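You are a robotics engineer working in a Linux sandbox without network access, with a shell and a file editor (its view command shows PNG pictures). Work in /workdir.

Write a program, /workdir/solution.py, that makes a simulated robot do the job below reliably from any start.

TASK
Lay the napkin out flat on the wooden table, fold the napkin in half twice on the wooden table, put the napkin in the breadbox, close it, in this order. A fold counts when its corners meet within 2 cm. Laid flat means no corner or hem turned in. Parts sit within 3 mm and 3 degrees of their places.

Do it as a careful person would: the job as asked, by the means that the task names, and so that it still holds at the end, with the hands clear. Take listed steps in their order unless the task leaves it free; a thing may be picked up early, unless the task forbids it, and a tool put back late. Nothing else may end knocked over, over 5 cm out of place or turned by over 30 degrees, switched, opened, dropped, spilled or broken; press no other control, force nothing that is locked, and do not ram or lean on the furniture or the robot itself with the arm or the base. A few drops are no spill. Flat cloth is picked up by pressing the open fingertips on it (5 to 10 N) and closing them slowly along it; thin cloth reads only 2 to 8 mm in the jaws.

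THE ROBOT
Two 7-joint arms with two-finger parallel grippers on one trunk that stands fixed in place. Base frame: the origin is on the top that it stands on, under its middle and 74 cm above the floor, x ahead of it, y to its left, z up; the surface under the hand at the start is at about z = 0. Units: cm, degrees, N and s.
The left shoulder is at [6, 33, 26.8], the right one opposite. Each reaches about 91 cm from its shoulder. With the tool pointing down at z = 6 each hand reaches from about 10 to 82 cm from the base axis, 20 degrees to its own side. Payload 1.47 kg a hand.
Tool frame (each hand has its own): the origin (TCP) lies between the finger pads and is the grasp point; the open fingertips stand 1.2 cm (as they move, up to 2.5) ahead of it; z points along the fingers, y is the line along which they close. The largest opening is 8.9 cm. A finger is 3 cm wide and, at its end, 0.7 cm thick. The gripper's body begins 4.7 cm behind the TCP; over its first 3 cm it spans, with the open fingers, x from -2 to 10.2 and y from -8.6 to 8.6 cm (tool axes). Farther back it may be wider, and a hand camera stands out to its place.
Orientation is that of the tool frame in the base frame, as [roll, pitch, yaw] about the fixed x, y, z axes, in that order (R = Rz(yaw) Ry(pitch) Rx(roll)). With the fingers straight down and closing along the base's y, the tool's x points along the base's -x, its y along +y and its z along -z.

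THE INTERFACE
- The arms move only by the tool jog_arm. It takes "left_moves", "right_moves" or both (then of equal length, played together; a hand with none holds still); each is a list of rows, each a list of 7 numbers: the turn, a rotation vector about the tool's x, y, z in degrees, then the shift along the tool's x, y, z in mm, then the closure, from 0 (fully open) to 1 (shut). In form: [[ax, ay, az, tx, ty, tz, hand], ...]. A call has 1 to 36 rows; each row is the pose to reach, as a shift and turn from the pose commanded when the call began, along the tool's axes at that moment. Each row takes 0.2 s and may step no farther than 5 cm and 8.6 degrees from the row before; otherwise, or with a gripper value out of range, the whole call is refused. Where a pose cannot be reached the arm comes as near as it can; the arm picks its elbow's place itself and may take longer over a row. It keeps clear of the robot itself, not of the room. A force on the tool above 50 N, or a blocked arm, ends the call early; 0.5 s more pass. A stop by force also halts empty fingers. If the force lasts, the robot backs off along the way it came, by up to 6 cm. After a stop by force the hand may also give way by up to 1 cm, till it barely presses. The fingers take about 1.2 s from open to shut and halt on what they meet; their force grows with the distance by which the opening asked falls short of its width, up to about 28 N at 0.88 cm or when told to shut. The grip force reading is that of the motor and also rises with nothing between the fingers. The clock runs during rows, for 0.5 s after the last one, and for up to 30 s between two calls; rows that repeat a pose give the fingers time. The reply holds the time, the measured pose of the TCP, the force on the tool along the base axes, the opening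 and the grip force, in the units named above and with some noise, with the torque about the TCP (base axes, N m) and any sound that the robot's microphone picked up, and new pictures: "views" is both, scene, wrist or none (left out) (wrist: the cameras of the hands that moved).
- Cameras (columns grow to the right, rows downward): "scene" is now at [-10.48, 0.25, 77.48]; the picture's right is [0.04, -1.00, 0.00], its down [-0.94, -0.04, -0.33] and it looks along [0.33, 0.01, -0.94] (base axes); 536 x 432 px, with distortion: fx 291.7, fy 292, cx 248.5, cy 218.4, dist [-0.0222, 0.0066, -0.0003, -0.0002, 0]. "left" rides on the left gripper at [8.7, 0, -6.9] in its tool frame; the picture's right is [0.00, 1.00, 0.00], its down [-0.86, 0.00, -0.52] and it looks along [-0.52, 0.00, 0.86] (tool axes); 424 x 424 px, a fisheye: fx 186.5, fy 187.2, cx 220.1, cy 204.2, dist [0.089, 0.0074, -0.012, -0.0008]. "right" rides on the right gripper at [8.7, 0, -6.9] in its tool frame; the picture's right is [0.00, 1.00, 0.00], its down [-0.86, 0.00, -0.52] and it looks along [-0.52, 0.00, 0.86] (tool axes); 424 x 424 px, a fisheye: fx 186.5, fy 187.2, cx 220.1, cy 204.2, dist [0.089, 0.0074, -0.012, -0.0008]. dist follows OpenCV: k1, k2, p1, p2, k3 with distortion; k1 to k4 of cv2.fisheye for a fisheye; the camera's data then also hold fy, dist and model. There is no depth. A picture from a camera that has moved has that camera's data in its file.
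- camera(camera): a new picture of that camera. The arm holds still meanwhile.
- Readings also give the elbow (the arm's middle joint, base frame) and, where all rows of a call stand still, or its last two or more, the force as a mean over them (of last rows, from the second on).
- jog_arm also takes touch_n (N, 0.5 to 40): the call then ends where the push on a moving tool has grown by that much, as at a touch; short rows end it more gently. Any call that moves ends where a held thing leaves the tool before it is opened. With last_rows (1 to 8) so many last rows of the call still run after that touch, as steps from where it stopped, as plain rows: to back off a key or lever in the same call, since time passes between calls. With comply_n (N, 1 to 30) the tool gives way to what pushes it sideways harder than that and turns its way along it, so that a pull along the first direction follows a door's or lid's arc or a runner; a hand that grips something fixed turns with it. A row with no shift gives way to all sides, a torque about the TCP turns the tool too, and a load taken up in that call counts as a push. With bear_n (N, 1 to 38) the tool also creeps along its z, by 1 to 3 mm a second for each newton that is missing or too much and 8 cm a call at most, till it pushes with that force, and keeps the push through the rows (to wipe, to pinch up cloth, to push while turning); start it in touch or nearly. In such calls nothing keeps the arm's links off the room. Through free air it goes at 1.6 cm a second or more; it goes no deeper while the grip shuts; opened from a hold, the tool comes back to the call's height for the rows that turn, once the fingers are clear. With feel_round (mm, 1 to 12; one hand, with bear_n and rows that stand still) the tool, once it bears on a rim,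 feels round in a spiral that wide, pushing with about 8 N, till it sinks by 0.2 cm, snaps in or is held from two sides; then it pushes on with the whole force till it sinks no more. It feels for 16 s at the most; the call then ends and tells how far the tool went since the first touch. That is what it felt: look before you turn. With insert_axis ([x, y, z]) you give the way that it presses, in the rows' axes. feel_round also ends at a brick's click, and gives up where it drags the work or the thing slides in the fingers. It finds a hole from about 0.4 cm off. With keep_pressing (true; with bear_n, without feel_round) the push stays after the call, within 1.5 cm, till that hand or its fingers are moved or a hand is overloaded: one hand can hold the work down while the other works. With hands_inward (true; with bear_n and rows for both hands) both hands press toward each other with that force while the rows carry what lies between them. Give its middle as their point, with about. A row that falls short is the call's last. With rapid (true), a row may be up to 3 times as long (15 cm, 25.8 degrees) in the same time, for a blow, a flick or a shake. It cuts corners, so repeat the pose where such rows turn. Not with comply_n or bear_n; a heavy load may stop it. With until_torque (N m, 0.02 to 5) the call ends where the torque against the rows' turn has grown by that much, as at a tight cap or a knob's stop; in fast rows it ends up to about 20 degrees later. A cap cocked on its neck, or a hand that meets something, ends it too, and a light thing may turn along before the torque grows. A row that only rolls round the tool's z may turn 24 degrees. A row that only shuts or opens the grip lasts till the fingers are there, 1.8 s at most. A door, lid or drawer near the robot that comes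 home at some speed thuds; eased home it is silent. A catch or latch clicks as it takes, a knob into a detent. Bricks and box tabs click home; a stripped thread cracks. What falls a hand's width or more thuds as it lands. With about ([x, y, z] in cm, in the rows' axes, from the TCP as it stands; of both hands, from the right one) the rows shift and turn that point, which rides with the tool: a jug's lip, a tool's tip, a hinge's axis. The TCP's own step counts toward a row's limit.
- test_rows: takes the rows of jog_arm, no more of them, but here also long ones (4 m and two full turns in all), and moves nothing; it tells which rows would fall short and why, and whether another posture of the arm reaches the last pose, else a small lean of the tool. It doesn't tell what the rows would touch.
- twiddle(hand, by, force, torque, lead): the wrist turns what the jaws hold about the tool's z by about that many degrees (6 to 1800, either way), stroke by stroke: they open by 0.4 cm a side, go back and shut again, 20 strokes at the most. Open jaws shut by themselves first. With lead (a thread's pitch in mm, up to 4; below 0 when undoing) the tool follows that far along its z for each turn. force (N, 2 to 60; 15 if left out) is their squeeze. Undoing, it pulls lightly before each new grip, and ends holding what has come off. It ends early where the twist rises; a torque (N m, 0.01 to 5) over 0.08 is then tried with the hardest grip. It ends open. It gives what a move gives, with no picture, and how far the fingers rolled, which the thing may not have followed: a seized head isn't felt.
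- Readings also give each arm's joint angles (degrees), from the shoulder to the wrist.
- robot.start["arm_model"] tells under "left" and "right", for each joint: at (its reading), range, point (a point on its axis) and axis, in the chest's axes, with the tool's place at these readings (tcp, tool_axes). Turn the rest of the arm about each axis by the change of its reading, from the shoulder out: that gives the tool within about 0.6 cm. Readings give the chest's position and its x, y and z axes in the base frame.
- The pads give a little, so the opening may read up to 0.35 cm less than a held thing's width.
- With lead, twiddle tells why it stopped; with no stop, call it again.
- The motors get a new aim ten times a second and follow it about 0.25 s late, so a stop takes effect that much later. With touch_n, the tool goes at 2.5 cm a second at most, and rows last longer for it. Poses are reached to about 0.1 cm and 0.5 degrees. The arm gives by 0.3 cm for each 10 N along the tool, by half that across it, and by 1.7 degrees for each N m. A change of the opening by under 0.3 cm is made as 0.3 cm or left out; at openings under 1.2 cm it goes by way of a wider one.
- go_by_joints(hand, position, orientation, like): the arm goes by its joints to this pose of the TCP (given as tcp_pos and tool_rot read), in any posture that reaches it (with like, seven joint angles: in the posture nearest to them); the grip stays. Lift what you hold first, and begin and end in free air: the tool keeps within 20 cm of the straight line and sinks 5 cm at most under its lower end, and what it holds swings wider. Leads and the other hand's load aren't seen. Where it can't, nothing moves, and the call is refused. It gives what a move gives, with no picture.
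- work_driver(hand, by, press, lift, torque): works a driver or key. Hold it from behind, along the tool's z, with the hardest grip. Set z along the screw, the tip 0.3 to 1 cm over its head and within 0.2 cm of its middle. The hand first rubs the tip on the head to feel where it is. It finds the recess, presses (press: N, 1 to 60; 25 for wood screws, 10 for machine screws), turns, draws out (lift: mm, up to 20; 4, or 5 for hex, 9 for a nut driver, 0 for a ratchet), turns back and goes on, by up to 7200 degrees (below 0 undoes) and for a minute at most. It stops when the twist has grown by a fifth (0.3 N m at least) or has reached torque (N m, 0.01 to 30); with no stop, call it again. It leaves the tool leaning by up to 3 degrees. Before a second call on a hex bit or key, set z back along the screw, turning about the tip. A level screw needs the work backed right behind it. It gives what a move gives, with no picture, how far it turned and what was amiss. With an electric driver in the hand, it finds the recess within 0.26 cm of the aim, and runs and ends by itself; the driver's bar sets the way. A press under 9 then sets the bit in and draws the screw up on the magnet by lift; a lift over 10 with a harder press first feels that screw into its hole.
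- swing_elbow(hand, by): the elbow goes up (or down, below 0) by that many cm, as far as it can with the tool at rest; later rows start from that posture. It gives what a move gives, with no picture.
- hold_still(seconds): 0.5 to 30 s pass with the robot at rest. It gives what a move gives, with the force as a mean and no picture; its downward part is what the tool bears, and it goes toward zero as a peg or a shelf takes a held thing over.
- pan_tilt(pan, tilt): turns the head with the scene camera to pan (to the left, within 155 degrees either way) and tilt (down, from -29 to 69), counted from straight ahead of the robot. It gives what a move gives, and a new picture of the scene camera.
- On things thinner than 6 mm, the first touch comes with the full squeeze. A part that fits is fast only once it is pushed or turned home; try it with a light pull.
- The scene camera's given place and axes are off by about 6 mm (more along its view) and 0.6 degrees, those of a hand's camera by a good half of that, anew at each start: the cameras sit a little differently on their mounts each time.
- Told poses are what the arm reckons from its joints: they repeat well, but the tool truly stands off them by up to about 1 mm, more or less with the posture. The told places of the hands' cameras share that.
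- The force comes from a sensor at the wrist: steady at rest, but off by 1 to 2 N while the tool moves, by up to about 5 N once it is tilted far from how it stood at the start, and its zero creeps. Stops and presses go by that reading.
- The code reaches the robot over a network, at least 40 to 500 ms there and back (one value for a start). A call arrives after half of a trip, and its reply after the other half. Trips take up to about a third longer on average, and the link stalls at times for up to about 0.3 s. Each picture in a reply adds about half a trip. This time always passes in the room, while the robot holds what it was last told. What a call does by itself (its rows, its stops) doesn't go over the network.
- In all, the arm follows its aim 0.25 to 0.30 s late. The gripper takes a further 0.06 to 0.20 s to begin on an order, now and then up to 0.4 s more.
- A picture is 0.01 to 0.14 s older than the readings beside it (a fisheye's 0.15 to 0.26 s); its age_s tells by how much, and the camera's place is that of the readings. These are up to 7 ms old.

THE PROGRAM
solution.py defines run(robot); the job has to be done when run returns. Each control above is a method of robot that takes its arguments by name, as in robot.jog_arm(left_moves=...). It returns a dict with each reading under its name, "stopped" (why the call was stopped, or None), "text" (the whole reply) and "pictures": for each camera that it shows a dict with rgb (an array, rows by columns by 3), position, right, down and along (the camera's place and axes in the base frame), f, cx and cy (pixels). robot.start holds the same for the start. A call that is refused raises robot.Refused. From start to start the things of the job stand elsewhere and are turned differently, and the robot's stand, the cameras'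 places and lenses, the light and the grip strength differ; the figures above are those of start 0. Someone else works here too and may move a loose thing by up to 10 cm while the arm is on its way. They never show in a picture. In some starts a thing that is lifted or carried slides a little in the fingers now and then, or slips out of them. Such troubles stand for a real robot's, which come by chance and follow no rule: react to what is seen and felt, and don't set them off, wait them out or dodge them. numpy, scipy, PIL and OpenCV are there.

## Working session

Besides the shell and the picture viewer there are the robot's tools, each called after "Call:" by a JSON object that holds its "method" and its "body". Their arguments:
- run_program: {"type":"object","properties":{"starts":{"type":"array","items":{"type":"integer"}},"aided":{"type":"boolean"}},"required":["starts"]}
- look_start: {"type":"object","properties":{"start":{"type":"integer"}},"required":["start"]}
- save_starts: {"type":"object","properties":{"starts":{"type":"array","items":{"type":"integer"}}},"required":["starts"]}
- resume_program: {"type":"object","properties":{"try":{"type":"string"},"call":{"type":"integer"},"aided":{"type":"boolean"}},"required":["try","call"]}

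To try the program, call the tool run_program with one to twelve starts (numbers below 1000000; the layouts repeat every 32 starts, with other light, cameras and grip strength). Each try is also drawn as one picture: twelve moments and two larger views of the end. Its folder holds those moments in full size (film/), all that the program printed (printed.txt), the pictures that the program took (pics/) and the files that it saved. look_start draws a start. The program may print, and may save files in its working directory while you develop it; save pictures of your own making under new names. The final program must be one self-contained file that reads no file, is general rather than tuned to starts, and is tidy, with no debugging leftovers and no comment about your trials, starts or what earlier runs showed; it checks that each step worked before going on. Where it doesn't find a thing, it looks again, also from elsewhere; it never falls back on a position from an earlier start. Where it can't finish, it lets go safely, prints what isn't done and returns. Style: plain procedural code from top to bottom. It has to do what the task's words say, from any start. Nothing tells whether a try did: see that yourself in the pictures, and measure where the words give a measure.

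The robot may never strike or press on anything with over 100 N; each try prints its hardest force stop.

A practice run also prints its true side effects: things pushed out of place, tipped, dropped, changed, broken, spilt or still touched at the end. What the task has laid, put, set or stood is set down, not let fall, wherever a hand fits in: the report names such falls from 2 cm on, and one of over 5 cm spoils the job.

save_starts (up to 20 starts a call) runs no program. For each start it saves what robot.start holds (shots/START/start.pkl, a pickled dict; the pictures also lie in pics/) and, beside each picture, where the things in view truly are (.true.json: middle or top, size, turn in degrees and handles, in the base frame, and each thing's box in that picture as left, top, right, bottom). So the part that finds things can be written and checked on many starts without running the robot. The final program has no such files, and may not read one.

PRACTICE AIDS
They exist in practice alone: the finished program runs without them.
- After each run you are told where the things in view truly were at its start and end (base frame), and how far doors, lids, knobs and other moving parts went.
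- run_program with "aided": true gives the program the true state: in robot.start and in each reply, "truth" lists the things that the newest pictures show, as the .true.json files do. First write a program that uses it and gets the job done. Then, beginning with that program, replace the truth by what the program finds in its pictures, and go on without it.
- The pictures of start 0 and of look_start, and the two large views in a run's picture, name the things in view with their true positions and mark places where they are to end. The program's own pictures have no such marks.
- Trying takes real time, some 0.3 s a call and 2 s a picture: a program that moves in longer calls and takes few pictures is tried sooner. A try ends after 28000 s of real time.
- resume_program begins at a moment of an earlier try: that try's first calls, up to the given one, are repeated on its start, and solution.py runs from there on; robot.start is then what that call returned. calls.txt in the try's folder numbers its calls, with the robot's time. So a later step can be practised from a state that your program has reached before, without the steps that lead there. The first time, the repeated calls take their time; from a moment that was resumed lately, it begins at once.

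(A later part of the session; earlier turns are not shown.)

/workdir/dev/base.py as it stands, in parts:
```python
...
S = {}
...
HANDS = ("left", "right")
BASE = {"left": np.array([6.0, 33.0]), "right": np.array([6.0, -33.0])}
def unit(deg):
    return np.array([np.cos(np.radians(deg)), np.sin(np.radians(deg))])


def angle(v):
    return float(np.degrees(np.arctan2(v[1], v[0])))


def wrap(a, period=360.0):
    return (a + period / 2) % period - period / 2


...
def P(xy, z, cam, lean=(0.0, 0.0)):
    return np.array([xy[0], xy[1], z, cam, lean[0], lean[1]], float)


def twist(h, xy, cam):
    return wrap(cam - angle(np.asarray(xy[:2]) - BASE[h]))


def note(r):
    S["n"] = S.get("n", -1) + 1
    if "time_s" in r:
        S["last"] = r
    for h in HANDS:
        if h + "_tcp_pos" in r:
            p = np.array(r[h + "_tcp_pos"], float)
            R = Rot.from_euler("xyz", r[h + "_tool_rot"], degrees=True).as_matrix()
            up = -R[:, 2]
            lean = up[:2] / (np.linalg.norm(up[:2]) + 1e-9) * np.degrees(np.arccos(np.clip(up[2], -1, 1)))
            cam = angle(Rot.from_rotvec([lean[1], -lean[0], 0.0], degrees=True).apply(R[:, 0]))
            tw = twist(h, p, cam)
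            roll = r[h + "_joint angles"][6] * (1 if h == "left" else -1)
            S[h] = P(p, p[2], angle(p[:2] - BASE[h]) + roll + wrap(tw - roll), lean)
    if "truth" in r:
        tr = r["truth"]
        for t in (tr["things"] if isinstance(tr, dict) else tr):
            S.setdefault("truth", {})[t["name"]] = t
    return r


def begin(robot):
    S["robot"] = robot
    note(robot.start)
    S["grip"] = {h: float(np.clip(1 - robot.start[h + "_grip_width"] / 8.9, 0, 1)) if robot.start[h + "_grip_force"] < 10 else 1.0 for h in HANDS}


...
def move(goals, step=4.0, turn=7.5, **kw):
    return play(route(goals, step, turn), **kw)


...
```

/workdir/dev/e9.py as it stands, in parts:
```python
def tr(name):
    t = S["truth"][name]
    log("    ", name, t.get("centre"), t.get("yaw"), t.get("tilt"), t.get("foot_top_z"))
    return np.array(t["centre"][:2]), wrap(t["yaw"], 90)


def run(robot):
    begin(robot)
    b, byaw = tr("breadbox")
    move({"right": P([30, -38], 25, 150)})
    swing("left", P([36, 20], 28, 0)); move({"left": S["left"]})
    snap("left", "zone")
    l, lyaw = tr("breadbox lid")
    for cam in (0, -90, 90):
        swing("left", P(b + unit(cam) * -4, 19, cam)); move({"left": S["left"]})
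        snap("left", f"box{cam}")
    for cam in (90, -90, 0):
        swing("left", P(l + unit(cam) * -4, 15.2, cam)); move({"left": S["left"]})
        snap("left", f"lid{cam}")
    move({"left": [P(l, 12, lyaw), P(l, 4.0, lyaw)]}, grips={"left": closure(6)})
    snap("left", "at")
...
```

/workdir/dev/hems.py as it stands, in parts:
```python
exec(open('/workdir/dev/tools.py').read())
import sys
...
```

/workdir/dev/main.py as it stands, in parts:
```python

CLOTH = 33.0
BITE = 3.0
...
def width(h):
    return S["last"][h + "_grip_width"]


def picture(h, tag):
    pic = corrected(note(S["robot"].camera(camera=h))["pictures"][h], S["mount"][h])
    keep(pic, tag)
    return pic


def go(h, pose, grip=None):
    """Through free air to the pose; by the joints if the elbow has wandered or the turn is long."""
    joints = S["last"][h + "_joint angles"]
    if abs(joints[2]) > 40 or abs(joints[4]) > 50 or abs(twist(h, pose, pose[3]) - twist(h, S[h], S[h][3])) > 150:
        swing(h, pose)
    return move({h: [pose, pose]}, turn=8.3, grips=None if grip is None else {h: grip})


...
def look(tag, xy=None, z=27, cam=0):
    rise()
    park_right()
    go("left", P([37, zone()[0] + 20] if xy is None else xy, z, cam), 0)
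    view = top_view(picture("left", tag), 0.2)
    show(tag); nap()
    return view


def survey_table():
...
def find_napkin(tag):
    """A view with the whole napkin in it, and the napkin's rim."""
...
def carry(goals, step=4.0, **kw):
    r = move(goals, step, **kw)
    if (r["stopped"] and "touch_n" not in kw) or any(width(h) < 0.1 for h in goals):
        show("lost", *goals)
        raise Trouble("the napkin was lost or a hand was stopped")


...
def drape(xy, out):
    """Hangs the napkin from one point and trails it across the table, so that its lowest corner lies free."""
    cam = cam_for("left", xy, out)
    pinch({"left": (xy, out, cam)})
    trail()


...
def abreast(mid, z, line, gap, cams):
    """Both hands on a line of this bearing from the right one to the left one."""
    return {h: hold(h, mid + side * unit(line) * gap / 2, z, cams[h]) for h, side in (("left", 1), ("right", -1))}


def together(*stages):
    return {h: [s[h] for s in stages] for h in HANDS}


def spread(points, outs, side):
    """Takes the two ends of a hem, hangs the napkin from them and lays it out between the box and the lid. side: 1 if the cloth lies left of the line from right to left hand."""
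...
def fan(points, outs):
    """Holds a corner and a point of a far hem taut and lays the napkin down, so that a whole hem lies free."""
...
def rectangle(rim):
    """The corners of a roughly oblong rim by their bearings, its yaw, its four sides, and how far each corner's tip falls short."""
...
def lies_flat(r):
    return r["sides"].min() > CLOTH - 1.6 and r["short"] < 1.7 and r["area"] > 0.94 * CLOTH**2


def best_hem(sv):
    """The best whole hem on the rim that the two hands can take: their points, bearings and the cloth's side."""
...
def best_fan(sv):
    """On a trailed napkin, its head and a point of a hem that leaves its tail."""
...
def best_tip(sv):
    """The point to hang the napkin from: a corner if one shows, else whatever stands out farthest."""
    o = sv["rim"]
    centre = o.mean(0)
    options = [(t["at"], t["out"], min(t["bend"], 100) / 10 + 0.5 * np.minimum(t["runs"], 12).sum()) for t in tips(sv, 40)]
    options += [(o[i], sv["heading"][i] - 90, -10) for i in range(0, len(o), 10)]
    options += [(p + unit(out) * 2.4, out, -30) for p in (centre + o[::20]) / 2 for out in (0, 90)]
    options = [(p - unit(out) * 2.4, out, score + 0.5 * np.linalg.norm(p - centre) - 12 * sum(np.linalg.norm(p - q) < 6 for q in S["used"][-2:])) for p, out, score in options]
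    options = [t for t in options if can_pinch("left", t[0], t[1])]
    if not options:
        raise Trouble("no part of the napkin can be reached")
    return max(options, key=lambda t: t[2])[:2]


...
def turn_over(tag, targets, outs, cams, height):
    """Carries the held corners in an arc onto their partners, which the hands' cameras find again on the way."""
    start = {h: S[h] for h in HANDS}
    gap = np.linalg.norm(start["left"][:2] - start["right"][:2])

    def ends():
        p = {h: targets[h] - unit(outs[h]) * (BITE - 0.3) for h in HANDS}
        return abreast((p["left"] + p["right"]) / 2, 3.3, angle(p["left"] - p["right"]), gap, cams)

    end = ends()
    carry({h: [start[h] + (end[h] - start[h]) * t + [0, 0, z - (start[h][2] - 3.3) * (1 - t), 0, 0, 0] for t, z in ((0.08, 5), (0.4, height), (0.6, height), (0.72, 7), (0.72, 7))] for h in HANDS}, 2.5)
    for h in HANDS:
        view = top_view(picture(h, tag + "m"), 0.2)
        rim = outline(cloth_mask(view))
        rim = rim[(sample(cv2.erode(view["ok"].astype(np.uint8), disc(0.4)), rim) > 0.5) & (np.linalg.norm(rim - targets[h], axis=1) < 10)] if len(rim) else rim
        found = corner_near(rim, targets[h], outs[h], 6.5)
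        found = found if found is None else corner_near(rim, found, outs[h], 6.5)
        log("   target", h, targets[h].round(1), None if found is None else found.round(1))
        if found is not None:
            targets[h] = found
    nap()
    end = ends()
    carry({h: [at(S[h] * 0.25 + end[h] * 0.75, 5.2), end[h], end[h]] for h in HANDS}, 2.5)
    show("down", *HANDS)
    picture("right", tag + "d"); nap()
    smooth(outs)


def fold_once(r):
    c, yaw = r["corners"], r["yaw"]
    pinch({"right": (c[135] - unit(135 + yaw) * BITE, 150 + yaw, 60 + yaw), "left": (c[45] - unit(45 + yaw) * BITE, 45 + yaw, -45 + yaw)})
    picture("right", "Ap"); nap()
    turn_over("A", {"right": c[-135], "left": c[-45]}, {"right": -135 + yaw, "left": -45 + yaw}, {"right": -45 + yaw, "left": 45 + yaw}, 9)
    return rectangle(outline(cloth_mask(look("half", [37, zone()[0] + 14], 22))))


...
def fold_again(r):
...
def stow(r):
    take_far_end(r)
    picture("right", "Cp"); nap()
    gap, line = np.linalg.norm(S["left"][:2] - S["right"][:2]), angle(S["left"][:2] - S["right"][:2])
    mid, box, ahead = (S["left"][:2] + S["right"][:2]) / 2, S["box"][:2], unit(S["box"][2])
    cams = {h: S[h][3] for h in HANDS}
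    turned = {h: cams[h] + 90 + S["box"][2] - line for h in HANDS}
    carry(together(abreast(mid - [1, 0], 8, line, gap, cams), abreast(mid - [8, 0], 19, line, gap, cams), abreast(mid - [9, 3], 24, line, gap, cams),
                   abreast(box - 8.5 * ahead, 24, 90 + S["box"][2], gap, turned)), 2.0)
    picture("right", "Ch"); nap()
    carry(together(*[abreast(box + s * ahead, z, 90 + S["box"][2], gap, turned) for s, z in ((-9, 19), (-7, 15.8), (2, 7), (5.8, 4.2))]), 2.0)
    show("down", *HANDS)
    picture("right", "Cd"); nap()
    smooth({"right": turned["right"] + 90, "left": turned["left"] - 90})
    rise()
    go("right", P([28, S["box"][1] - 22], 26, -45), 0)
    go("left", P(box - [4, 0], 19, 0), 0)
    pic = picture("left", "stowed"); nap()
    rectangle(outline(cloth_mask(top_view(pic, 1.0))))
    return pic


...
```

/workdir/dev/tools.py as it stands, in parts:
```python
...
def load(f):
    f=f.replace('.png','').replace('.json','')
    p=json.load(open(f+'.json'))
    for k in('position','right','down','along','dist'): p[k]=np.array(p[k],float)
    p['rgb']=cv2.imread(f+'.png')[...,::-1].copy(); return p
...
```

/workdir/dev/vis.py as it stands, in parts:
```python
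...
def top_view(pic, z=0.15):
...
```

```bash
cd /workdir/dev; python - <<'EOF'
s=open('main.py').read()
s=s.replace("CLOTH = 33.0","CLOTH = 33.6").replace('top_view(picture("left", tag), 0.2)','top_view(picture("left", tag), 0.4)').replace('top_view(picture(h, tag + "m"), 0.2)','top_view(picture(h, tag + "m"), 0.3)')
s=s.replace('r["sides"].min() > CLOTH - 1.6 and r["short"] < 1.7 and r["area"] > 0.94 * CLOTH**2','r["sides"].min() > CLOTH - 1.4 and r["short"] < 1.8 and r["area"] > 0.965 * CLOTH**2')
open('main.py','w').write(s)
EOF
cat > mock.py <<'EOF'
exec(open('/workdir/dev/tools.py').read()); exec(open('/workdir/dev/main.py').read())
log=print; keep=lambda *a:None; nap=lambda:None
class Mock:
    class Refused(Exception): pass
    def __init__(s):
        s.p={'left':np.array([34.3,43.6,34.]),'right':np.array([38.5,7,33.])}; s.R={h:np.diag([-1.,1,-1]) for h in HANDS}; s.w={h:8.88 for h in HANDS}; s.t=0
        s.tw={h:twist(h,s.p[h],179.9) for h in HANDS}; s.pic=None; s.start=s.rep()
    def rep(s):
        r={'time_s':round(s.t,1),'stopped':None,'text':'','pictures':{h:s.pic for h in HANDS}}
        for h in HANDS:
            r[h+'_tcp_pos']=s.p[h].tolist(); r[h+'_tool_rot']=Rot.from_matrix(s.R[h]).as_euler('xyz',degrees=True).tolist(); r[h+'_grip_width']=max(s.w[h],0.2); r[h+'_grip_force']=0; r[h+'_force']=[0,0,0]
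            r[h+'_joint angles']=[0,0,0,0,0,0,s.tw[h]*(1 if h=='left' else -1)]
        return r
    def track(s,h):
        s.tw[h]+=wrap(twist(h,s.p[h],angle(s.R[h][:2,0]))-s.tw[h])
        if abs(s.tw[h])>165: print('  !!twist',h,s.tw[h].round(),s.p[h].round(1))
        r=np.linalg.norm(s.p[h][:2]-BASE[h])
        if r<23 or r>77: print('  !!radius',h,r.round(1),s.p[h].round(1))
    def jog_arm(s,left_moves=None,right_moves=None,**kw):
        for h,rows in (('left',left_moves),('right',right_moves)):
            if rows is None: continue
            assert len(rows)<=36
            if len(rows)==36: print('  (36 rows)')
            p0,R0=s.p[h].copy(),s.R[h].copy()
            for r in rows:
                p=p0+R0@np.array(r[3:6])/10; R=R0@Rot.from_rotvec(r[:3],degrees=True).as_matrix()
                assert np.linalg.norm(p-s.p[h])<=5 and np.degrees(Rot.from_matrix(s.R[h].T@R).magnitude())<=8.6,(h,p,s.p[h],np.degrees(Rot.from_matrix(s.R[h].T@R).magnitude()))
                assert 0<=r[6]<=1
                s.p[h],s.R[h],s.w[h]=p,R,8.88*(1-r[6]); s.track(h)
            n=len(rows)
        s.t+=0.2*n+0.7
        return s.rep()
    def go_by_joints(s,hand,position,orientation,like):
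        s.p[hand]=np.array(position); s.R[hand]=Rot.from_euler('xyz',orientation,degrees=True).as_matrix(); s.tw[hand]=twist(hand,s.p[hand],angle(s.R[hand][:2,0])); s.t+=3
        return s.rep()
    def camera(s,camera): return s.rep()
    def hold_still(s,seconds): return s.rep()
m=Mock(); begin(m)
L=lambda f: pickle.load(open(sorted(glob.glob('/workdir/runs/'+f))[0],'rb'))
m.pic=L('013_start0/k*_zone.pkl')['pic']
S['rounds'],S['used']=7,[]
print(survey_table())
def rim(f):
    d=L(f); m.pic=d['pic']; tr=d['truth']
    S['box']=np.r_[tr['breadbox']['centre'][:2],0]; S['lid']=np.r_[tr['breadbox lid']['centre'][:2],0]; S['edge']=S['box'][0]+16
    print('=====',f,S['box'],S['lid'])
    return find_napkin('x')
if __name__=='__main__':
    for s in (0,1,5,8):
        sv=rim(f'006_start{s}/k*_heap.pkl'); t=best_tip(sv); print(t); drape(*t)
    sv=rim('006_start8/k*_laid1.pkl'); t=best_tip(sv); print(t); drape(*t)
    print(best_fan(sv)); look('x')
    fan({'left':np.array([50,39.]),'right':np.array([30,11.])},{'left':52,'right':-70})
    for f in ('006_start8/k*_flat.pkl','006_start5/k*_flat.pkl','006_start18/k*_flat.pkl','010_start8/k*_Bflat.pkl'):
        sv=rim(f); spread(*best_hem(sv))
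    r=rectangle(rim('011_start8/k*_Aflat.pkl')['rim']); m.pic=L('012_start8/k*_Bflat.pkl')['pic']
    r=fold_once(r); r=fold_again(r); r['corners']={45:np.array([45,25.]),135:np.array([28.5,25]),-135:np.array([28.5,8.]),-45:np.array([45,8.])}; stow(r)
EOF
python mock.py 2>&1 | grep -v "^     " | cut -c1-220 | awk '!/!!/ {print; c=0} /!!/ {if (c++<2) print}'
```

```text
mount left [-0.21  0.38 -0.01] 0.55
mount right [-0.21  0.38 -0.01] 0.55
  blob lid 0.48 [39.1 58.1] 0.0 0.82
  blob box 0.47 [ 38.  -13.8] 0.0 0.82
  blob lid 0.48 [39.1 58.1] 0.0 0.82
  blob box 0.47 [ 38.  -13.8] 0.0 0.82
  table [ 37.96307276 -13.79159698   0.        ] [39.11384252 58.05006956  0.        ] 54.31825208873132 {}
True
===== 006_start0/k*_heap.pkl [ 38.3 -14.    0. ] [39.3 58.   0. ]
  !!radius left 22.3 [26.9 25.2 26.8]
  !!radius left 19.8 [25.2 28.3 26.4]
[x] call=13 t=22.2 real=-0
(array([ 6.76299839, 66.59398671]), 85.3365637703887)
[pinch] call=16 t=27.9 real=0
===== 006_start1/k*_heap.pkl [ 43.3 -14.    0. ] [46.6 62.4  0. ]
[x] call=22 t=47.2 real=0
(array([25.44916449, 51.06850177]), 16.261150953443927)
[pinch] call=25 t=54.9 real=0
===== 006_start5/k*_heap.pkl [ 38.3 -19.    0. ] [41.5 59.4  0. ]
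[x] call=32 t=74.3 real=0
(array([ 3.38805411, 58.00696462]), -174.28098138925918)
  !!radius left 22.9 [27.4 24.9 23. ]
  !!radius left 19.7 [25.  27.9 22. ]
[pinch] call=35 t=82.4 real=0
  (36 rows)
===== 006_start8/k*_heap.pkl [43.3 -9.   0. ] [44.3 63.   0. ]
[x] call=42 t=101.0 real=1
(array([26.43896988, 56.78547688]), -28.67546448135341)
[pinch] call=45 t=108.1 real=1
===== 006_start8/k*_laid1.pkl [43.3 -9.   0. ] [44.3 63.   0. ]
[x] call=51 t=124.0 real=1
[x] call=53 t=125.1 real=1
(array([35.44748868, 14.97576326]), -81.3169891223389)
[pinch] call=56 t=131.4 real=1
   fan? [32.8 14.4] [35.8 12.6] 3.5 [15.4  3.3]
None
[x] call=62 t=145.5 real=1
[pinch] call=66 t=154.5 real=1
[taut] call=68 t=160.7 real=1
[down] call=69 t=164.8 real=1
===== 006_start8/k*_flat.pkl [43.3 -9.   0. ] [44.3 63.   0. ]
[x] call=74 t=173.2 real=1
   hem? [56.6 42.9] [26.  43.7] 30.6 0.99 1.33
   hem? [26.  43.7] [22.8 13.5] 30.4 1.0 1.32
   hem? [22.8 13.5] [55.3 12.2] 32.6 1.0 1.39
   hem? [55.3 12.2] [56.6 42.9] 30.6 0.99 1.32
[pinch] call=78 t=182.0 real=1
[taut] call=80 t=188.2 real=1
Traceback (most recent call last):
  File "/workdir/dev/mock.py", line 55, in <module>
    sv=rim(f); spread(*best_hem(sv))
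  File "<string>", line 299, in spread
Trouble: the hands don't hold the ends of one hem
```

```bash
cd /workdir/dev; python - <<'EOF'
s=open('main.py').read()
s=s.replace('''    return move({h: [pose, pose]}, turn=8.3, grips=None if grip is None else {h: grip})''','''    way = [pose, pose]
    middle = (S[h] + pose) / 2
    if np.linalg.norm(middle[:2] - BASE[h]) < 26 and np.linalg.norm(pose[:2] - S[h][:2]) > 15:
        bearing = angle(middle[:2] - BASE[h])
        way.insert(0, P(BASE[h] + 31 * unit(bearing), max(middle[2], 16), bearing + (twist(h, S[h], S[h][3]) + twist(h, pose, pose[3])) / 2))
    return move({h: way}, turn=8.3, grips=None if grip is None else {h: grip})''')
s=s.replace('''score + 0.5 * np.linalg.norm(p - centre) - 12''','''score + 0.5 * np.linalg.norm(p - centre) - 2 * max(0, 27 - np.linalg.norm(p - BASE["left"])) - 12''')
open('main.py','w').write(s)
s=open('mock.py').read()
s=s.replace("            assert len(rows)<=36","            assert len(rows)<=36\n            if 'touch_n' in kw: rows=rows[:1]")
open('mock.py','w').write(s)
EOF
python mock.py 2>&1 | grep -v "^     " | cut -c1-220 | awk '!/!!/ {print; c=0} /!!/ {if (c++<2) print}' | sed -n '8,200p' | grep -v "hem?"
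```

```text
True
===== 006_start0/k*_heap.pkl [ 38.3 -14.    0. ] [39.3 58.   0. ]
  !!radius left 23.0 [27.7 40.4 24.8]
  !!radius left 21.8 [25.5 42.9 24.5]
[x] call=13 t=22.6 real=-0
(array([ 6.76299839, 66.59398671]), 85.3365637703887)
[pinch] call=16 t=28.3 real=0
===== 006_start1/k*_heap.pkl [ 43.3 -14.    0. ] [46.6 62.4  0. ]
[x] call=22 t=47.6 real=0
(array([25.44916449, 51.06850177]), 16.261150953443927)
[pinch] call=25 t=55.3 real=0
===== 006_start5/k*_heap.pkl [ 38.3 -19.    0. ] [41.5 59.4  0. ]
[x] call=32 t=74.7 real=0
(array([11.59533035, 59.70045415]), 72.55152299799948)
[pinch] call=35 t=83.8 real=1
===== 006_start8/k*_heap.pkl [43.3 -9.   0. ] [44.3 63.   0. ]
[x] call=42 t=104.6 real=1
(array([26.43896988, 56.78547688]), -28.67546448135341)
[pinch] call=45 t=111.7 real=1
===== 006_start8/k*_laid1.pkl [43.3 -9.   0. ] [44.3 63.   0. ]
[x] call=51 t=127.6 real=1
[x] call=53 t=128.7 real=1
(array([35.44748868, 14.97576326]), -81.3169891223389)
[pinch] call=56 t=135.0 real=1
   fan? [32.8 14.4] [35.8 12.6] 3.5 [15.4  3.3]
None
[x] call=62 t=149.1 real=1
[pinch] call=66 t=158.1 real=1
   SHORT left 6.5 [37.3 47.5 37.  -2.5  0.   0. ] [37.3 41.  37.  -2.5  0.   0. ] ['']
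   SHORT right 6.5 [37.3  0.5 37.  55.5  0.   0. ] [37.3  7.  37.  55.5  0.   0. ] ['']
[taut] call=68 t=161.7 real=1
[down] call=69 t=165.8 real=1
===== 006_start8/k*_flat.pkl [43.3 -9.   0. ] [44.3 63.   0. ]
[x] call=74 t=173.8 real=1
[pinch] call=78 t=182.6 real=1
   SHORT left 3.5 [56.6  7.2 39.   2.9  0.   0. ] [53.1  7.2 39.   2.9 -0.  -0. ] ['']
   SHORT right 3.5 [20.4  7.2 39.  -1.9  0.   0. ] [23.9  7.2 39.  -1.9  0.   0. ] ['']
[taut] call=80 t=187.4 real=1
[down] call=81 t=191.9 real=1
  !!radius right 77.2 [24.  42.1  3.4]
  !!radius right 77.2 [24.  42.1  3.4]
===== 006_start5/k*_flat.pkl [ 38.3 -19.    0. ] [41.5 59.4  0. ]
[x] call=89 t=207.2 real=1
[x] call=91 t=208.5 real=1
[pinch] call=95 t=220.1 real=2
   SHORT left 3.5000000000000004 [54.4 -3.4 39.  10.  -2.3  1.9] [50.9 -3.4 39.  10.  -2.3  1.9] ['']
   SHORT right 3.5000000000000004 [18.6 -3.4 39.  -2.1  0.   0. ] [22.1 -3.4 39.  -2.1  0.   0. ] ['']
[taut] call=97 t=226.3 real=2
[down] call=98 t=230.8 real=2
===== 006_start18/k*_flat.pkl [43.3 -9.   0. ] [45.9 60.3  0. ]
[x] call=106 t=244.3 real=2
[pinch] call=111 t=255.1 real=2
   SHORT left 3.5 [ 57.    7.6  39.  -49.6   0.    0. ] [ 53.5   7.6  39.  -49.6   0.    0. ] ['']
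   SHORT right 3.5 [20.   7.6 39.  46.3 -0.  -0. ] [23.5  7.6 39.  46.3 -0.  -0. ] ['']
[taut] call=113 t=260.9 real=2
  !!radius right 77.1 [23.5 42.1  3.2]
[down] call=114 t=265.4 real=2
  !!radius right 77.1 [23.5 42.1  3.2]
  !!radius right 77.1 [23.5 42.1  4.7]
===== 010_start8/k*_Bflat.pkl [43.3 -9.   0. ] [44.3 63.   0. ]
[x] call=122 t=279.9 real=2
[pinch] call=126 t=288.9 real=2
   SHORT left 3.5 [56.1  7.2 39.  11.2  0.   0. ] [52.6  7.2 39.  11.2 -0.  -0. ] ['']
   SHORT right 3.5 [20.9  7.2 39.  -5.5  0.   0. ] [24.4  7.2 39.  -5.5 -0.  -0. ] ['']
[taut] call=128 t=293.7 real=2
  !!radius right 77.2 [25.3 41.7  3.2]
[down] call=129 t=298.2 real=2
  !!radius right 77.2 [25.3 41.7  3.2]
  !!radius right 77.2 [25.3 41.7  4.7]
===== 011_start8/k*_Aflat.pkl [43.3 -9.   0. ] [44.3 63.   0. ]
[x] call=137 t=312.7 real=2
   rect {45: [53.8, 40.8], 135: [20.2, 42.7], -135: [19.5, 9.5], -45: [52.4, 7.5]} yaw -3 sides [33.7 33.2 33.1 33.4] short [1.2 0.9 0.7 0. ] area 1101
[pinch] call=141 t=323.1 real=2
   target left [52.4  7.5] None
   target right [19.5  9.5] None
[down] call=146 t=328.7 real=2
[half] call=155 t=341.4 real=2
   rect {45: [54.3, 30.0], 135: [21.2, 31.4], -135: [20.8, 14.9], -45: [54.0, 14.4]} yaw -2 sides [33.2 16.5 33.2 15.6] short [ 0.3  0.9 -0.   0.1] area 537
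[pinch] call=159 t=352.8 real=2
   target left [28.5 31.2] None
   target right [28.1 14.7] None
[down] call=165 t=359.5 real=2
[quarter] call=174 t=372.4 real=2
   rect {45: [54.3, 30.0], 135: [21.2, 31.4], -135: [20.8, 14.9], -45: [54.0, 14.4]} yaw -2 sides [33.2 16.5 33.2 15.6] short [ 0.3  0.9 -0.   0.1] area 537
[pinch] call=178 t=383.6 real=3
  (36 rows)
  (36 rows)
Traceback (most recent call last):
  File "/workdir/dev/mock.py", line 58, in <module>
    r=fold_once(r); r=fold_again(r); r['corners']={45:np.array([45,25.]),135:np.array([28.5,25]),-135:np.array([28.5,8.]),-45:np.array([45,8.])}; stow(r)
  File "<string>", line 524, in stow
  File "<string>", line 188, in carry
  File "<string>", line 115, in move
  File "<string>", line 85, in play
  File "/workdir/dev/mock.py", line 30, in jog_arm
    s.p[h],s.R[h],s.w[h]=p,R,8.88*(1-r[6]); s.track(h)
  File "/workdir/dev/mock.py", line 16, in track
    if abs(s.tw[h])>165: print('  !!twist',h,s.tw[h].round(),s.p[h].round(1))
AttributeError: 'float' object has no attribute 'round'
```

```bash
cd /workdir/dev; python - <<'EOF'
s=open('main.py').read()
old=s[s.index("    cams = {h: S[h][3] for h in HANDS}\n    turned = {h: cams[h] + 90 + S"):s.index('    picture("right", "Ch")')]
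new='''    cams, turned = {"right": -100, "left": S["left"][3]}, {"right": S["box"][2] - 115, "left": S["box"][2] + 135}
    carry(together(abreast(mid - [1, 0], 8, line, gap, cams), abreast(mid - [8, 0], 19, line, gap, cams), abreast(mid - [9, 3], 24, line, gap, cams),
                   abreast(box - 8.5 * ahead, 24, 90 + S["box"][2], gap, turned)), 2.2)
'''
s=s.replace(old,new)
open('main.py','w').write(s)
s=open('mock.py').read()
s=s.replace("s.tw[h].round()","round(s.tw[h])")
open('mock.py','w').write(s)
EOF
python mock.py 2>&1 | grep -v "^     " | cut -c1-220 | tail -8
cat > build.sh <<'EOF'
cd /workdir/dev; cat base.py vis.py vbox.py main.py "$@" > ../solution.py; python -c "import ast;ast.parse(open('/workdir/solution.py').read())"
EOF
sh build.sh
```

```text
  !!twist left 175 [49.6 -1.5  6.7]
  !!twist left 175 [49.6 -1.5  8.9]
  !!twist left 175 [49.6 -1.5 11.2]
  !!twist left 175 [49.6 -1.5 13.4]
  !!radius right 22.2 [ 28.  -30.2  26. ]
  !!radius right 22.2 [ 28.  -30.2  26. ]
  !!twist left 168 [49.  -1.9 13.7]
   rect {45: [54.1, 29.8], 135: [21.8, 31.2], -135: [21.3, 15.1], -45: [53.8, 14.6]} yaw -2 sides [32.4 16.1 32.5 15.2] short [ 0.3  0.8 -0.   0.2] area 514
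```

Call:
{"method": "run_program", "body": {"starts": [0,2,8,9], "aided": true}}

```text
start 0: the program ran to its end; ended at 168 s after 65 calls; force stops 0; side effects: none; picture: runs/014_start0/film.png
truly, at the start (base frame, cm): napkin middle [7.6, 58.5, 1.8], its own corners [[5.6, 62.8, 0.1], [13.8, 66.0, 1.2], [14.9, 55.0, 0.4], [-1.5, 51.3, 0.1]], 27% lying open; wooden table top [15.3, 16.0, 0.0], turned -90.0 degrees; breadbox inside top [38.3, -14.0, 0.6], turned 90.0 degrees; breadbox lid middle [39.3, 58.0, 2.1], turned 90.0 degrees; breadbox middle [38.3, -14.0, 2.5], turned 90.0 degrees
truly, at the end (base frame, cm): napkin middle [35.1, 22.7, 0.1], its own corners [[17.8, 5.5, 0.1], [51.3, 6.8, 1.0], [52.0, 39.7, 0.1], [18.2, 39.0, 0.3]], 99% lying open; wooden table top [15.3, 16.0, 0.0], turned -90.0 degrees; breadbox inside top [38.3, -14.0, 0.6], turned 90.0 degrees; breadbox lid middle [39.3, 58.0, 2.1], turned 90.0 degrees; breadbox middle [38.3, -14.0, 2.5], turned 90.0 degrees

start 2: the program ran to its end; ended at 25 s after 14 calls; force stops 0; side effects: none; picture: runs/014_start2/film.png
truly, at the start (base frame, cm): napkin middle [9.6, 59.9, 1.8], its own corners [[7.3, 63.0, 0.1], [13.0, 69.6, 0.6], [18.0, 53.9, 0.1], [1.7, 50.0, 0.1]], 24% lying open; wooden table top [15.3, 16.0, 0.0], turned -90.0 degrees; breadbox inside top [38.3, -14.0, 0.6], turned 90.0 degrees; breadbox lid middle [39.3, 58.0, 2.1], turned 90.0 degrees; breadbox middle [38.3, -14.0, 2.5], turned 90.0 degrees
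truly, at the end (base frame, cm): napkin middle [9.6, 59.9, 1.8], its own corners [[7.3, 63.0, 0.1], [13.0, 69.6, 0.6], [18.0, 53.9, 0.1], [1.7, 50.0, 0.1]], 24% lying open; wooden table top [15.3, 16.0, 0.0], turned -90.0 degrees; breadbox inside top [38.3, -14.0, 0.6], turned 90.0 degrees; breadbox lid middle [39.3, 58.0, 2.1], turned 90.0 degrees; breadbox middle [38.3, -14.0, 2.5], turned 90.0 degrees
not found

start 8: the program ran to its end; ended at 197 s after 81 calls; force stops 0; side effects: none; picture: runs/014_start8/film.png
truly, at the start (base frame, cm): napkin middle [15.6, 60.9, 1.7], its own corners [[13.1, 63.4, 0.1], [19.9, 69.5, 0.8], [25.3, 55.9, 0.1], [6.4, 52.1, 0.1]], 29% lying open; wooden table top [20.3, 21.0, 0.0], turned -90.0 degrees; breadbox inside top [43.3, -9.0, 0.6], turned 90.0 degrees; breadbox lid middle [44.3, 63.0, 2.1], turned 90.0 degrees; breadbox middle [43.3, -9.0, 2.5], turned 90.0 degrees
truly, at the end (base frame, cm): napkin middle [37.1, 26.1, 0.1], its own corners [[53.8, 8.4, 0.1], [21.5, 11.2, 1.6], [21.0, 43.3, 0.8], [54.5, 42.8, 0.4]], 99% lying open; wooden table top [20.3, 21.0, 0.0], turned -90.0 degrees; breadbox inside top [43.3, -9.0, 0.6], turned 90.0 degrees; breadbox lid middle [44.3, 63.0, 2.1], turned 90.0 degrees; breadbox middle [43.3, -9.0, 2.5], turned 90.0 degrees

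start 9: the program ran to its end; ended at 284 s after 107 calls; force stops 0; side effects: none; picture: runs/014_start9/film.png
truly, at the start (base frame, cm): napkin middle [13.8, 55.3, 1.7], its own corners [[9.7, 58.4, 0.1], [17.1, 64.4, 0.9], [26.8, 53.3, 0.1], [7.8, 44.9, 0.1]], 30% lying open; wooden table top [20.3, 11.0, 0.0], turned -90.0 degrees; breadbox inside top [43.3, -19.0, 0.6], turned 90.0 degrees; breadbox lid middle [44.3, 53.0, 2.1], turned 90.0 degrees; breadbox middle [43.3, -19.0, 2.5], turned 90.0 degrees
truly, at the end (base frame, cm): napkin middle [36.5, 17.2, 0.1], its own corners [[53.6, 2.6, 0.1], [20.2, 2.8, 1.0], [19.4, 33.8, 0.7], [53.4, 33.8, 1.0]], 93% lying open; wooden table top [20.3, 11.0, 0.0], turned -90.0 degrees; breadbox inside top [43.3, -19.0, 0.6], turned 90.0 degrees; breadbox lid middle [44.3, 53.0, 2.1], turned 90.0 degrees; breadbox middle [43.3, -19.0, 2.5], turned 90.0 degrees
```

```bash
cd /workdir/runs; for s in 2 0 8; do echo "=== $s"; cut -c1-250 014_start$s/log.txt | sed 's/np.float64//g; s/joint angles/j/' | grep -v "hem?"; done
```

```text
=== 2
mount left [-0.53  0.44 -0.25] 0.5
mount right [-0.01  0.01 -0.15] 0.51
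  blob lid 0.23 [39.4 62.2] 0.0 0.9
  blob box 0.1 [-5.3 59.1] 21.0 0.9
  blob box 0.54 [ 38.3 -14.1] 0.0 0.56
  blob box 0.19 [-2.4 65. ] -3.0 0.56
  blob box 0.14 [28.4 68.5] -2.0 0.93
  blob box 0.46 [ 38.6 -13.6] 0.0 0.93
  blob box 0.12 [26.7 73.2] 0.0 0.88
=== 0
mount left [-0.21  0.39 -0.01] 0.51
mount right [-0.01  0.36 -0.05] 0.57
  blob lid 0.59 [38.9 58. ] 0.0 0.81
  blob box 0.31 [ 38.2 -14.5] 2.0 0.81
  blob lid 0.35 [39.1 58.2] -1.0 0.54
  blob box 0.58 [ 38.  -13.6] 0.0 0.54
  table [ 38.04437101 -13.63911378   0.        ] [38.91491938 58.02604804  0.        ] 54.42631306796926 {'napkin': [7.6, 58.5, 1.8], 'wooden table': [15.3, 16.0, 0.0], 'breadbox inside': [38.3, -14.0, 0.6], 'breadbox lid': [39.3, 58.0, 2.1], 'breadb
[u14] call=13 t=28.1 real=-0
     napkin ([[5.6, 62.8, 0.1], [13.8, 66.0, 1.2], [14.9, 55.0, 0.4], [-1.5, 51.3, 0.1]], 0.27, 5.7)
   rect {45: [9.6, 70.9], 135: [-7.3, 61.0], -135: [4.6, 43.4], -45: [21.6, 53.7]} yaw 32 sides [19.6 21.2 19.9 20.9] short [2.5 7.1 1.9 1.6] area 325
   fan? [11.1 67.6] [ 7.  44.8] 23.2 [14.8  8.6]
-> drape [13.2 63.3] 36
[pinch] call=16 t=35.1 real=18
     left [ 13.6  63.7   2.7 126.5  -0.2  -0.2] force=[-0.4, -0.3, 9.5] grip_width=0.17 j=[-18.6, -4.2, -59.7, 160.4, -9.3, 21.7, 56.9]
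[u15] call=22 t=55.3 real=94
     napkin ([[26.1, 16.0, 0.7], [46.2, 38.4, 2.5], [34.3, 17.1, 0.6], [25.8, 4.9, 0.1]], 0.45, 2.6)
   rect {45: [45.0, 37.1], 135: [16.2, 14.1], -135: [27.3, -1.8], -45: [60.1, 22.1]} yaw 39 sides [36.9 19.5 40.6 21.3] short [-2.4  2.   2.5 13.5] area 540
   fan? [46.3 39.3] [26.9  0.8] 43.1 [9.3 0. ]
      at 0.0
-> drape [35.5  5.5] -41
[pinch] call=25 t=64.6 real=115
     left [  35.8    5.2    2.6 -130.9   -0.1   -0.2] force=[-0.9, 0.0, 6.9] grip_width=0.2 j=[26.6, 11.8, 15.6, 142.0, -7.4, 26.8, -82.4]
[u16] call=31 t=81.1 real=194
     napkin ([[42.1, 23.9, 1.4], [27.3, 18.3, 0.1], [28.3, 8.7, 1.1], [48.5, 27.5, 0.1]], 0.36, 3.0)
   rect {45: [42.6, 45.4], 135: [16.1, 22.2], -135: [28.3, 9.4], -45: [53.5, 30.7]} yaw 41 sides [35.2 17.8 33.  18.3] short [ 5.3  6.9 -0.4  3.4] area 435
   fan? [48.  39.2] [28.1  9. ] 36.2 [2.9 8.3]
-> drape [28.5 11.4] -100
[pinch] call=34 t=88.2 real=208
     left [28.7 10.9  2.6 -9.9 -0.2  0. ] force=[0.0, -0.7, 4.7] grip_width=0.2 j=[12.2, -2.4, 32.8, 160.5, 3.3, 21.4, 32.1]
[u17] call=40 t=103.2 real=285
     napkin ([[22.2, 4.7, 0.1], [27.4, 16.6, 0.1], [47.8, 37.0, 1.8], [36.3, 7.2, 1.5]], 0.42, 3.1)
   rect {45: [51.1, 33.7], 135: [39.6, 42.4], -135: [16.6, 5.4], -45: [28.2, -0.8]} yaw -32 sides [14.4 43.6 13.1 41.4] short [1.5 6.8 3.6 2.4] area 491
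   fan? [48.2 37. ] [20.8  2.9] 43.8 [9.1 1.9]
      at 0.0
-> spread ({'right': array([35.55486897,  9.78367594]), 'left': array([46.39949657, 35.20056166])}, {'right': (276.4238085892307), 'left': (45.21816514275396)}, 1)
[pinch] call=44 t=115.2 real=312
     left [ 46.7  35.4   2.6 135.4  -0.5  -0.2] force=[0.2, 0.4, 6.5] grip_width=0.17 j=[-14.1, 11.6, 10.2, 142.3, -5.0, 25.9, 135.8]
     right [35.8  9.6  2.7  6.4 -0.4 -0.2] force=[-0.1, -2.0, 7.3] grip_width=0.25 j=[43.5, 27.3, 11.8, 117.4, -9.6, 35.8, 55.4]
[taut] call=46 t=123.1 real=350
     left [53.1  1.2 38.5 11.6  0.2  0. ] force=[-0.5, 0.6, -0.3] grip_width=0.17 j=[19.2, 23.7, 22.3, 61.2, -8.7, 96.7, 50.4]
     right [20.1  1.6 38.7 -7.9  0.2  0.5] force=[0.0, -0.3, 0.1] grip_width=0.2 j=[37.5, -20.8, 23.6, 109.4, 8.1, 90.3, 67.7]
     napkin ([[20.4, 1.9, 3.5], [52.9, 1.4, 4.9], [53.4, 1.2, 38.3], [20.2, 1.5, 36.6]], 0.08, 38.4)
[down] call=47 t=128.0 real=372
     left [ 51.   35.9   3.3 -45.1   0.4  -0.2] force=[-0.7, -0.2, -0.5] grip_width=0.17 j=[-4.2, 16.6, 0.5, 132.4, -0.7, 31.4, -48.1]
     right [ 18.6  35.9   3.3  45.2  -0.8 -10.2] force=[-0.1, 0.2, 0.5] grip_width=0.17 j=[59.9, 56.2, 28.9, 74.1, -30.7, 46.7, 49.7]
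[u18] call=55 t=144.3 real=410
     napkin ([[17.8, 5.5, 0.1], [51.3, 6.8, 1.0], [52.0, 39.7, 0.1], [18.2, 39.0, 0.3]], 0.99, 1.0)
   rect {45: [51.9, 39.6], 135: [18.0, 39.6], -135: [17.6, 5.4], -45: [51.7, 5.6]} yaw 0 sides [33.9 34.2 34.1 34. ] short [0.7 0.4 0.2 1. ] area 1154
   SHORT right 6.23901562399002 [18.1 38.6 12.  60.  -5.4 -9.4] [19.7 32.7 12.9 48.2 -4.9 -8.4] ['right hand out of reach, approached as far as the arm can: row 14 (row 14: the arm would meet the other arm; short by 2.5 cm and 5.0 degrees)', "right j
   SHORT right 9.493547212495944 [18.1 38.6  3.3 60.  -5.4 -9.4] [19.4 33.7 11.3 50.3 -5.  -8.4] ['left hand out of reach, approached as far as the arm can: row 1 (row 1: the arm would meet the other arm; short by 1.0 cm and 0.0 degrees)', 'right han
   SHORT left 6.730372483490913 [ 51.4  39.1   3.3 -45.    0.    0. ] [ 51.3  39.1  10.  -44.6   0.1  -0.2] ['left hand out of reach, approached as far as the arm can: row 1 (row 1: the arm would meet the other arm; short by 1.0 cm and 0.0 degrees)',
[pinch] call=59 t=157.0 real=428
     right [21.4 32.8  9.7 50.3 -5.  -8.4] force=[0.0, -0.2, -0.1] grip_width=0.0 j=[37.2, 99.7, 112.2, 78.0, -112.8, 103.0, 58.3]
     left [ 49.8  37.6   8.5 -44.6   0.1   0. ] force=[-0.5, 0.6, -0.7] grip_width=0.0 j=[10.1, 7.9, -16.2, 133.9, 3.5, 38.7, -53.2]
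   trouble: a pinch came up empty
[last] call=65 t=167.3 real=442
     napkin ([[17.8, 5.5, 0.1], [51.3, 6.8, 1.0], [52.0, 39.7, 0.1], [18.2, 39.0, 0.3]], 0.99, 1.0)
=== 8
mount left [-0.18  0.58 -0.62] 0.54
mount right [ 0.05  0.29 -0.76] 0.57
  blob lid 0.45 [44.3 63.5] 1.0 0.97
  blob box 0.31 [43.3 -8.4] 0.0 0.97
  blob box 0.54 [43.4 -8.9] -1.0 0.01
  table [43.42711179 -8.88008961 -1.        ] [44.33047132 63.52223237  1.        ] 59.64300069346537 {'napkin': [15.6, 60.9, 1.7], 'wooden table': [20.3, 21.0, 0.0], 'breadbox inside': [43.3, -9.0, 0.6], 'breadbox lid': [44.3, 63.0, 2.1], 'breadbox'
   stopped: stopped in row 15 (left hand): the arm was blocked (forearm on something outside); the commanded pose is now the measured one
[u14] call=13 t=25.4 real=-0
     napkin ([[13.1, 63.4, 0.1], [19.9, 69.5, 0.8], [25.3, 55.9, 0.1], [6.4, 52.1, 0.1]], 0.29, 6.6)
[u14] call=15 t=27.8 real=5
     napkin ([[13.1, 63.4, 0.1], [19.9, 69.5, 0.8], [25.3, 55.9, 0.1], [6.4, 52.1, 0.1]], 0.29, 6.6)
   rect {45: [17.8, 72.8], 135: [-0.4, 61.5], -135: [13.6, 45.6], -45: [29.5, 57.0]} yaw 36 sides [21.4 21.1 19.6 19.7] short [2.3 6.4 2.8 0.7] area 341
   fan? [17.5 70.6] [ 6.5 52. ] 21.6 [11.1  4.3]
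-> drape [26.4 56.8] -27
[pinch] call=18 t=35.5 real=26
     left [26.9 56.8  2.6 63.7 -0.5 -0.5] force=[1.3, -0.9, 6.8] grip_width=0.2 j=[-13.0, -2.8, -36.8, 160.8, -4.6, 20.8, 18.2]
[u15] call=24 t=52.8 real=92
     napkin ([[24.9, 13.4, 0.1], [36.8, 13.2, 0.1], [49.7, 41.3, 1.0], [40.6, 18.5, 0.2]], 0.39, 3.3)
   rect {45: [55.7, 40.4], 135: [43.0, 51.3], -135: [20.9, 19.0], -45: [34.1, 10.3]} yaw -37 sides [16.7 39.1 15.7 37.1] short [1.8 8.3 2.8 3.2] area 465
   fan? [52.4 43.9] [24.8 14.2] 40.5 [6.1 1.2]
      at 0.0
-> spread ({'right': array([36.22604826, 16.63512954]), 'left': array([50.42876778, 42.1976151 ])}, {'right': (278.4781829464104), 'left': (39.95399631682132)}, 1)
[pinch] call=28 t=64.2 real=119
     left [ 50.8  42.5   2.7 130.   -0.2  -0.3] force=[1.1, 0.7, 5.5] grip_width=0.24 j=[-11.3, 18.3, -0.6, 131.4, 0.0, 30.1, 118.1]
     right [36.5 16.6  2.6  8.5 -0.1 -0.6] force=[0.1, -2.1, 7.8] grip_width=0.2 j=[43.1, 37.7, 17.3, 101.0, -15.1, 43.0, 59.6]
[taut] call=30 t=71.4 real=160
     left [55.2  6.8 38.5 12.1  0.6  0.2] force=[-1.5, -0.1, -0.6] grip_width=0.24 j=[16.1, 20.4, 16.4, 65.3, -5.2, 95.4, 43.2]
     right [21.8  7.1 38.6 -3.6  0.3  0.7] force=[1.1, 0.0, -0.1] grip_width=0.2 j=[37.1, -8.6, 28.2, 98.9, 4.1, 89.4, 68.6]
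     napkin ([[22.4, 6.3, 5.9], [21.9, 6.7, 35.7], [54.3, 7.6, 35.0], [56.3, 5.3, 8.3]], 0.08, 37.5)
[down] call=31 t=76.1 real=182
     left [ 53.2  41.6   3.5 -45.2  -0.4  -0.1] force=[-1.9, -0.8, 3.1] grip_width=0.24 j=[-4.2, 20.1, -6.1, 126.7, 3.8, 33.0, -58.2]
     right [ 20.2  41.6   3.4  44.7  -3.4 -18. ] force=[1.4, -0.1, -0.4] grip_width=0.2 j=[63.4, 64.2, 27.7, 61.3, -34.1, 42.9, 50.0]
   stopped: stopped in row 4 (left hand): the arm was blocked (arm near the other arm); the commanded pose is now the measured one
[u16] call=40 t=94.7 real=225
     napkin ([[23.9, 11.2, 0.1], [20.2, 43.5, 1.7], [51.5, 43.4, 0.1], [57.3, 17.4, 0.1]], 0.91, 1.7)
   rect {45: [52.1, 47.9], 135: [18.6, 44.8], -135: [24.0, 11.6], -45: [57.2, 17.5]} yaw 9 sides [33.6 33.7 33.7 30.8] short [1.4 1.  0.3 0.4] area 1082
   fan? [52.4 45.5] [24.3 11.8] 43.9 [32.1 31.3]
      at 16.8
-> spread ({'right': array([25.87699452, 13.90769625]), 'left': array([54.86397807, 19.3237937 ])}, {'right': (233.13193725999994), 'left': (-32.74367826757188)}, 1)
[pinch] call=44 t=105.1 real=248
     left [55.3 19.   2.6 57.6 -0.4  0.4] force=[1.2, -0.9, 5.0] grip_width=0.2 j=[16.6, 25.9, -0.9, 119.2, 1.1, 34.5, 72.5]
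     right [ 25.8  13.8   2.6 -36.8   0.1  -0.2] force=[-1.6, -1.3, 7.8] grip_width=0.24 j=[39.7, 28.6, 27.8, 119.3, -21.6, 36.8, 118.9]
[taut] call=46 t=112.2 real=286
     left [54.4  6.9 38.5  0.7  0.6 -0.2] force=[0.0, 0.1, -0.3] grip_width=0.2 j=[21.6, 18.1, 9.0, 68.0, -2.7, 94.8, 30.6]
     right [22.7  6.9 38.6 -1.3  0.1 -0. ] force=[-0.1, 0.1, -0.1] grip_width=0.16 j=[27.7, -9.9, 35.2, 99.6, 5.8, 88.6, 63.7]
     napkin ([[22.5, 6.8, 36.2], [24.4, 8.7, 3.9], [56.4, 5.3, 4.2], [53.6, 6.3, 35.2]], 0.07, 37.1)
[down] call=47 t=116.9 real=310
     left [ 53.   41.5   3.2 -45.   -0.4   0.1] force=[-0.7, 0.1, -0.4] grip_width=0.2 j=[-6.2, 20.3, -4.0, 127.2, 2.8, 32.3, -57.4]
     right [ 22.   41.4   3.2  44.7  -4.1 -18.4] force=[0.6, -0.1, -0.4] grip_width=0.16 j=[60.3, 65.6, 31.3, 60.9, -39.3, 43.2, 50.9]
[u17] call=55 t=133.6 real=352
     napkin ([[20.8, 44.3, 1.0], [22.3, 13.5, 0.1], [53.1, 9.7, 0.8], [54.6, 43.4, 1.4]], 0.97, 1.4)
   rect {45: [54.7, 44.2], 135: [20.9, 45.5], -135: [20.0, 11.5], -45: [53.5, 10.3]} yaw -2 sides [33.8 34.  33.5 33.9] short [0.1 0.1 1.9 0.4] area 1140
   fan? [54.5 44.2] [19.8 15. ] 45.4 [ 0.  29.1]
      at 16.8
-> spread ({'right': array([51.63721968, 12.68125052]), 'left': array([52.92615375, 42.15623539])}, {'right': (307.0699906940247), 'left': (51.81912896121639)}, 1)
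[pinch] call=59 t=146.7 real=377
     left [ 53.3  42.4   2.6 142.   -0.4  -0.1] force=[0.3, 0.9, 6.1] grip_width=0.16 j=[-15.1, 21.7, 3.7, 126.2, -2.6, 31.8, 132.5]
     right [52.  12.6  2.6 37.  -0.3 -0.2] force=[0.9, -0.8, 6.2] grip_width=0.2 j=[25.8, 51.7, 26.6, 79.5, -25.7, 54.4, 21.6]
[taut] call=61 t=153.7 real=409
     left [53.8  6.7 38.6  4.5  0.4 -0.1] force=[-1.6, 0.2, -0.4] grip_width=0.16 j=[12.7, 17.5, 21.2, 69.7, -6.1, 94.2, 37.0]
     right [23.   7.  38.7 -2.7  0.3 -0. ] force=[1.5, 0.2, 0.0] grip_width=0.2 j=[16.8, -10.7, 44.1, 98.7, 7.7, 89.2, 63.0]
     napkin ([[53.9, 8.2, 4.3], [22.4, 4.9, 6.4], [22.9, 6.9, 37.3], [53.6, 6.7, 37.9]], 0.07, 37.9)
[down] call=62 t=158.3 real=430
     left [ 53.1  41.4   3.1 -44.8  -0.4   0.1] force=[-0.5, 0.0, -0.2] grip_width=0.16 j=[-15.4, 20.5, 5.1, 127.0, -3.1, 32.2, -52.8]
     right [ 22.7  41.4   3.2  45.   -4.2 -19.2] force=[0.0, -0.1, -0.3] grip_width=0.2 j=[56.2, 67.7, 38.4, 61.0, -47.7, 44.6, 53.3]
[u18] call=70 t=174.1 real=464
     napkin ([[53.8, 8.4, 0.1], [21.5, 11.2, 1.6], [21.0, 43.3, 0.8], [54.5, 42.8, 0.4]], 0.99, 1.6)
   rect {45: [54.5, 43.0], 135: [20.6, 43.8], -135: [19.9, 10.0], -45: [54.0, 8.8]} yaw -1 sides [33.9 33.8 34.1 34.2] short [0.1 0.5 1.5 0.3] area 1150
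   SHORT right 14.02341478037036 [ 20.7  42.8  12.   58.7 -12.7 -21. ] [ 23.1  29.1  14.   32.2  -9.3 -15.3] ['right hand out of reach, approached as far as the arm can: row 11 (row 11: the arm would meet the other arm; short by 2.4 cm and 5.0 degree
   SHORT right 9.53260917112848 [ 20.7  42.8   3.3  58.7 -12.7 -21. ] [ 22.1  35.4   9.1  43.9 -11.2 -18.1] ['right hand out of reach, approached as far as the arm can: row 3 (row 3: the arm would meet the other arm; short by 2.5 cm and 4.0 degrees)'
   SHORT left 3.4610904584088757 [ 54.   42.5   3.3 -46.3   0.    0. ] [ 54.   42.4   6.8 -46.3   0.    0. ] ['right hand out of reach, approached as far as the arm can: row 3 (row 3: the arm would meet the other arm; short by 2.5 cm and 4.0 degrees)
[pinch] call=74 t=185.6 real=484
     right [ 24.1  34.8   7.8  44.2 -11.1 -18.1] force=[0.4, 0.2, 0.3] grip_width=0.0 j=[47.5, 50.3, 38.6, 85.2, -54.2, 41.3, 64.0]
     left [ 52.5  41.1   5.4 -46.3   0.    0. ] force=[-0.1, 0.3, -0.5] grip_width=0.0 j=[25.7, 20.4, -35.6, 127.2, 19.4, 37.6, -70.1]
   trouble: a pinch came up empty
[last] call=81 t=196.3 real=504
     napkin ([[53.8, 8.4, 0.1], [21.5, 11.2, 1.6], [21.0, 43.3, 0.8], [54.5, 42.8, 0.4]], 0.99, 1.6)
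```

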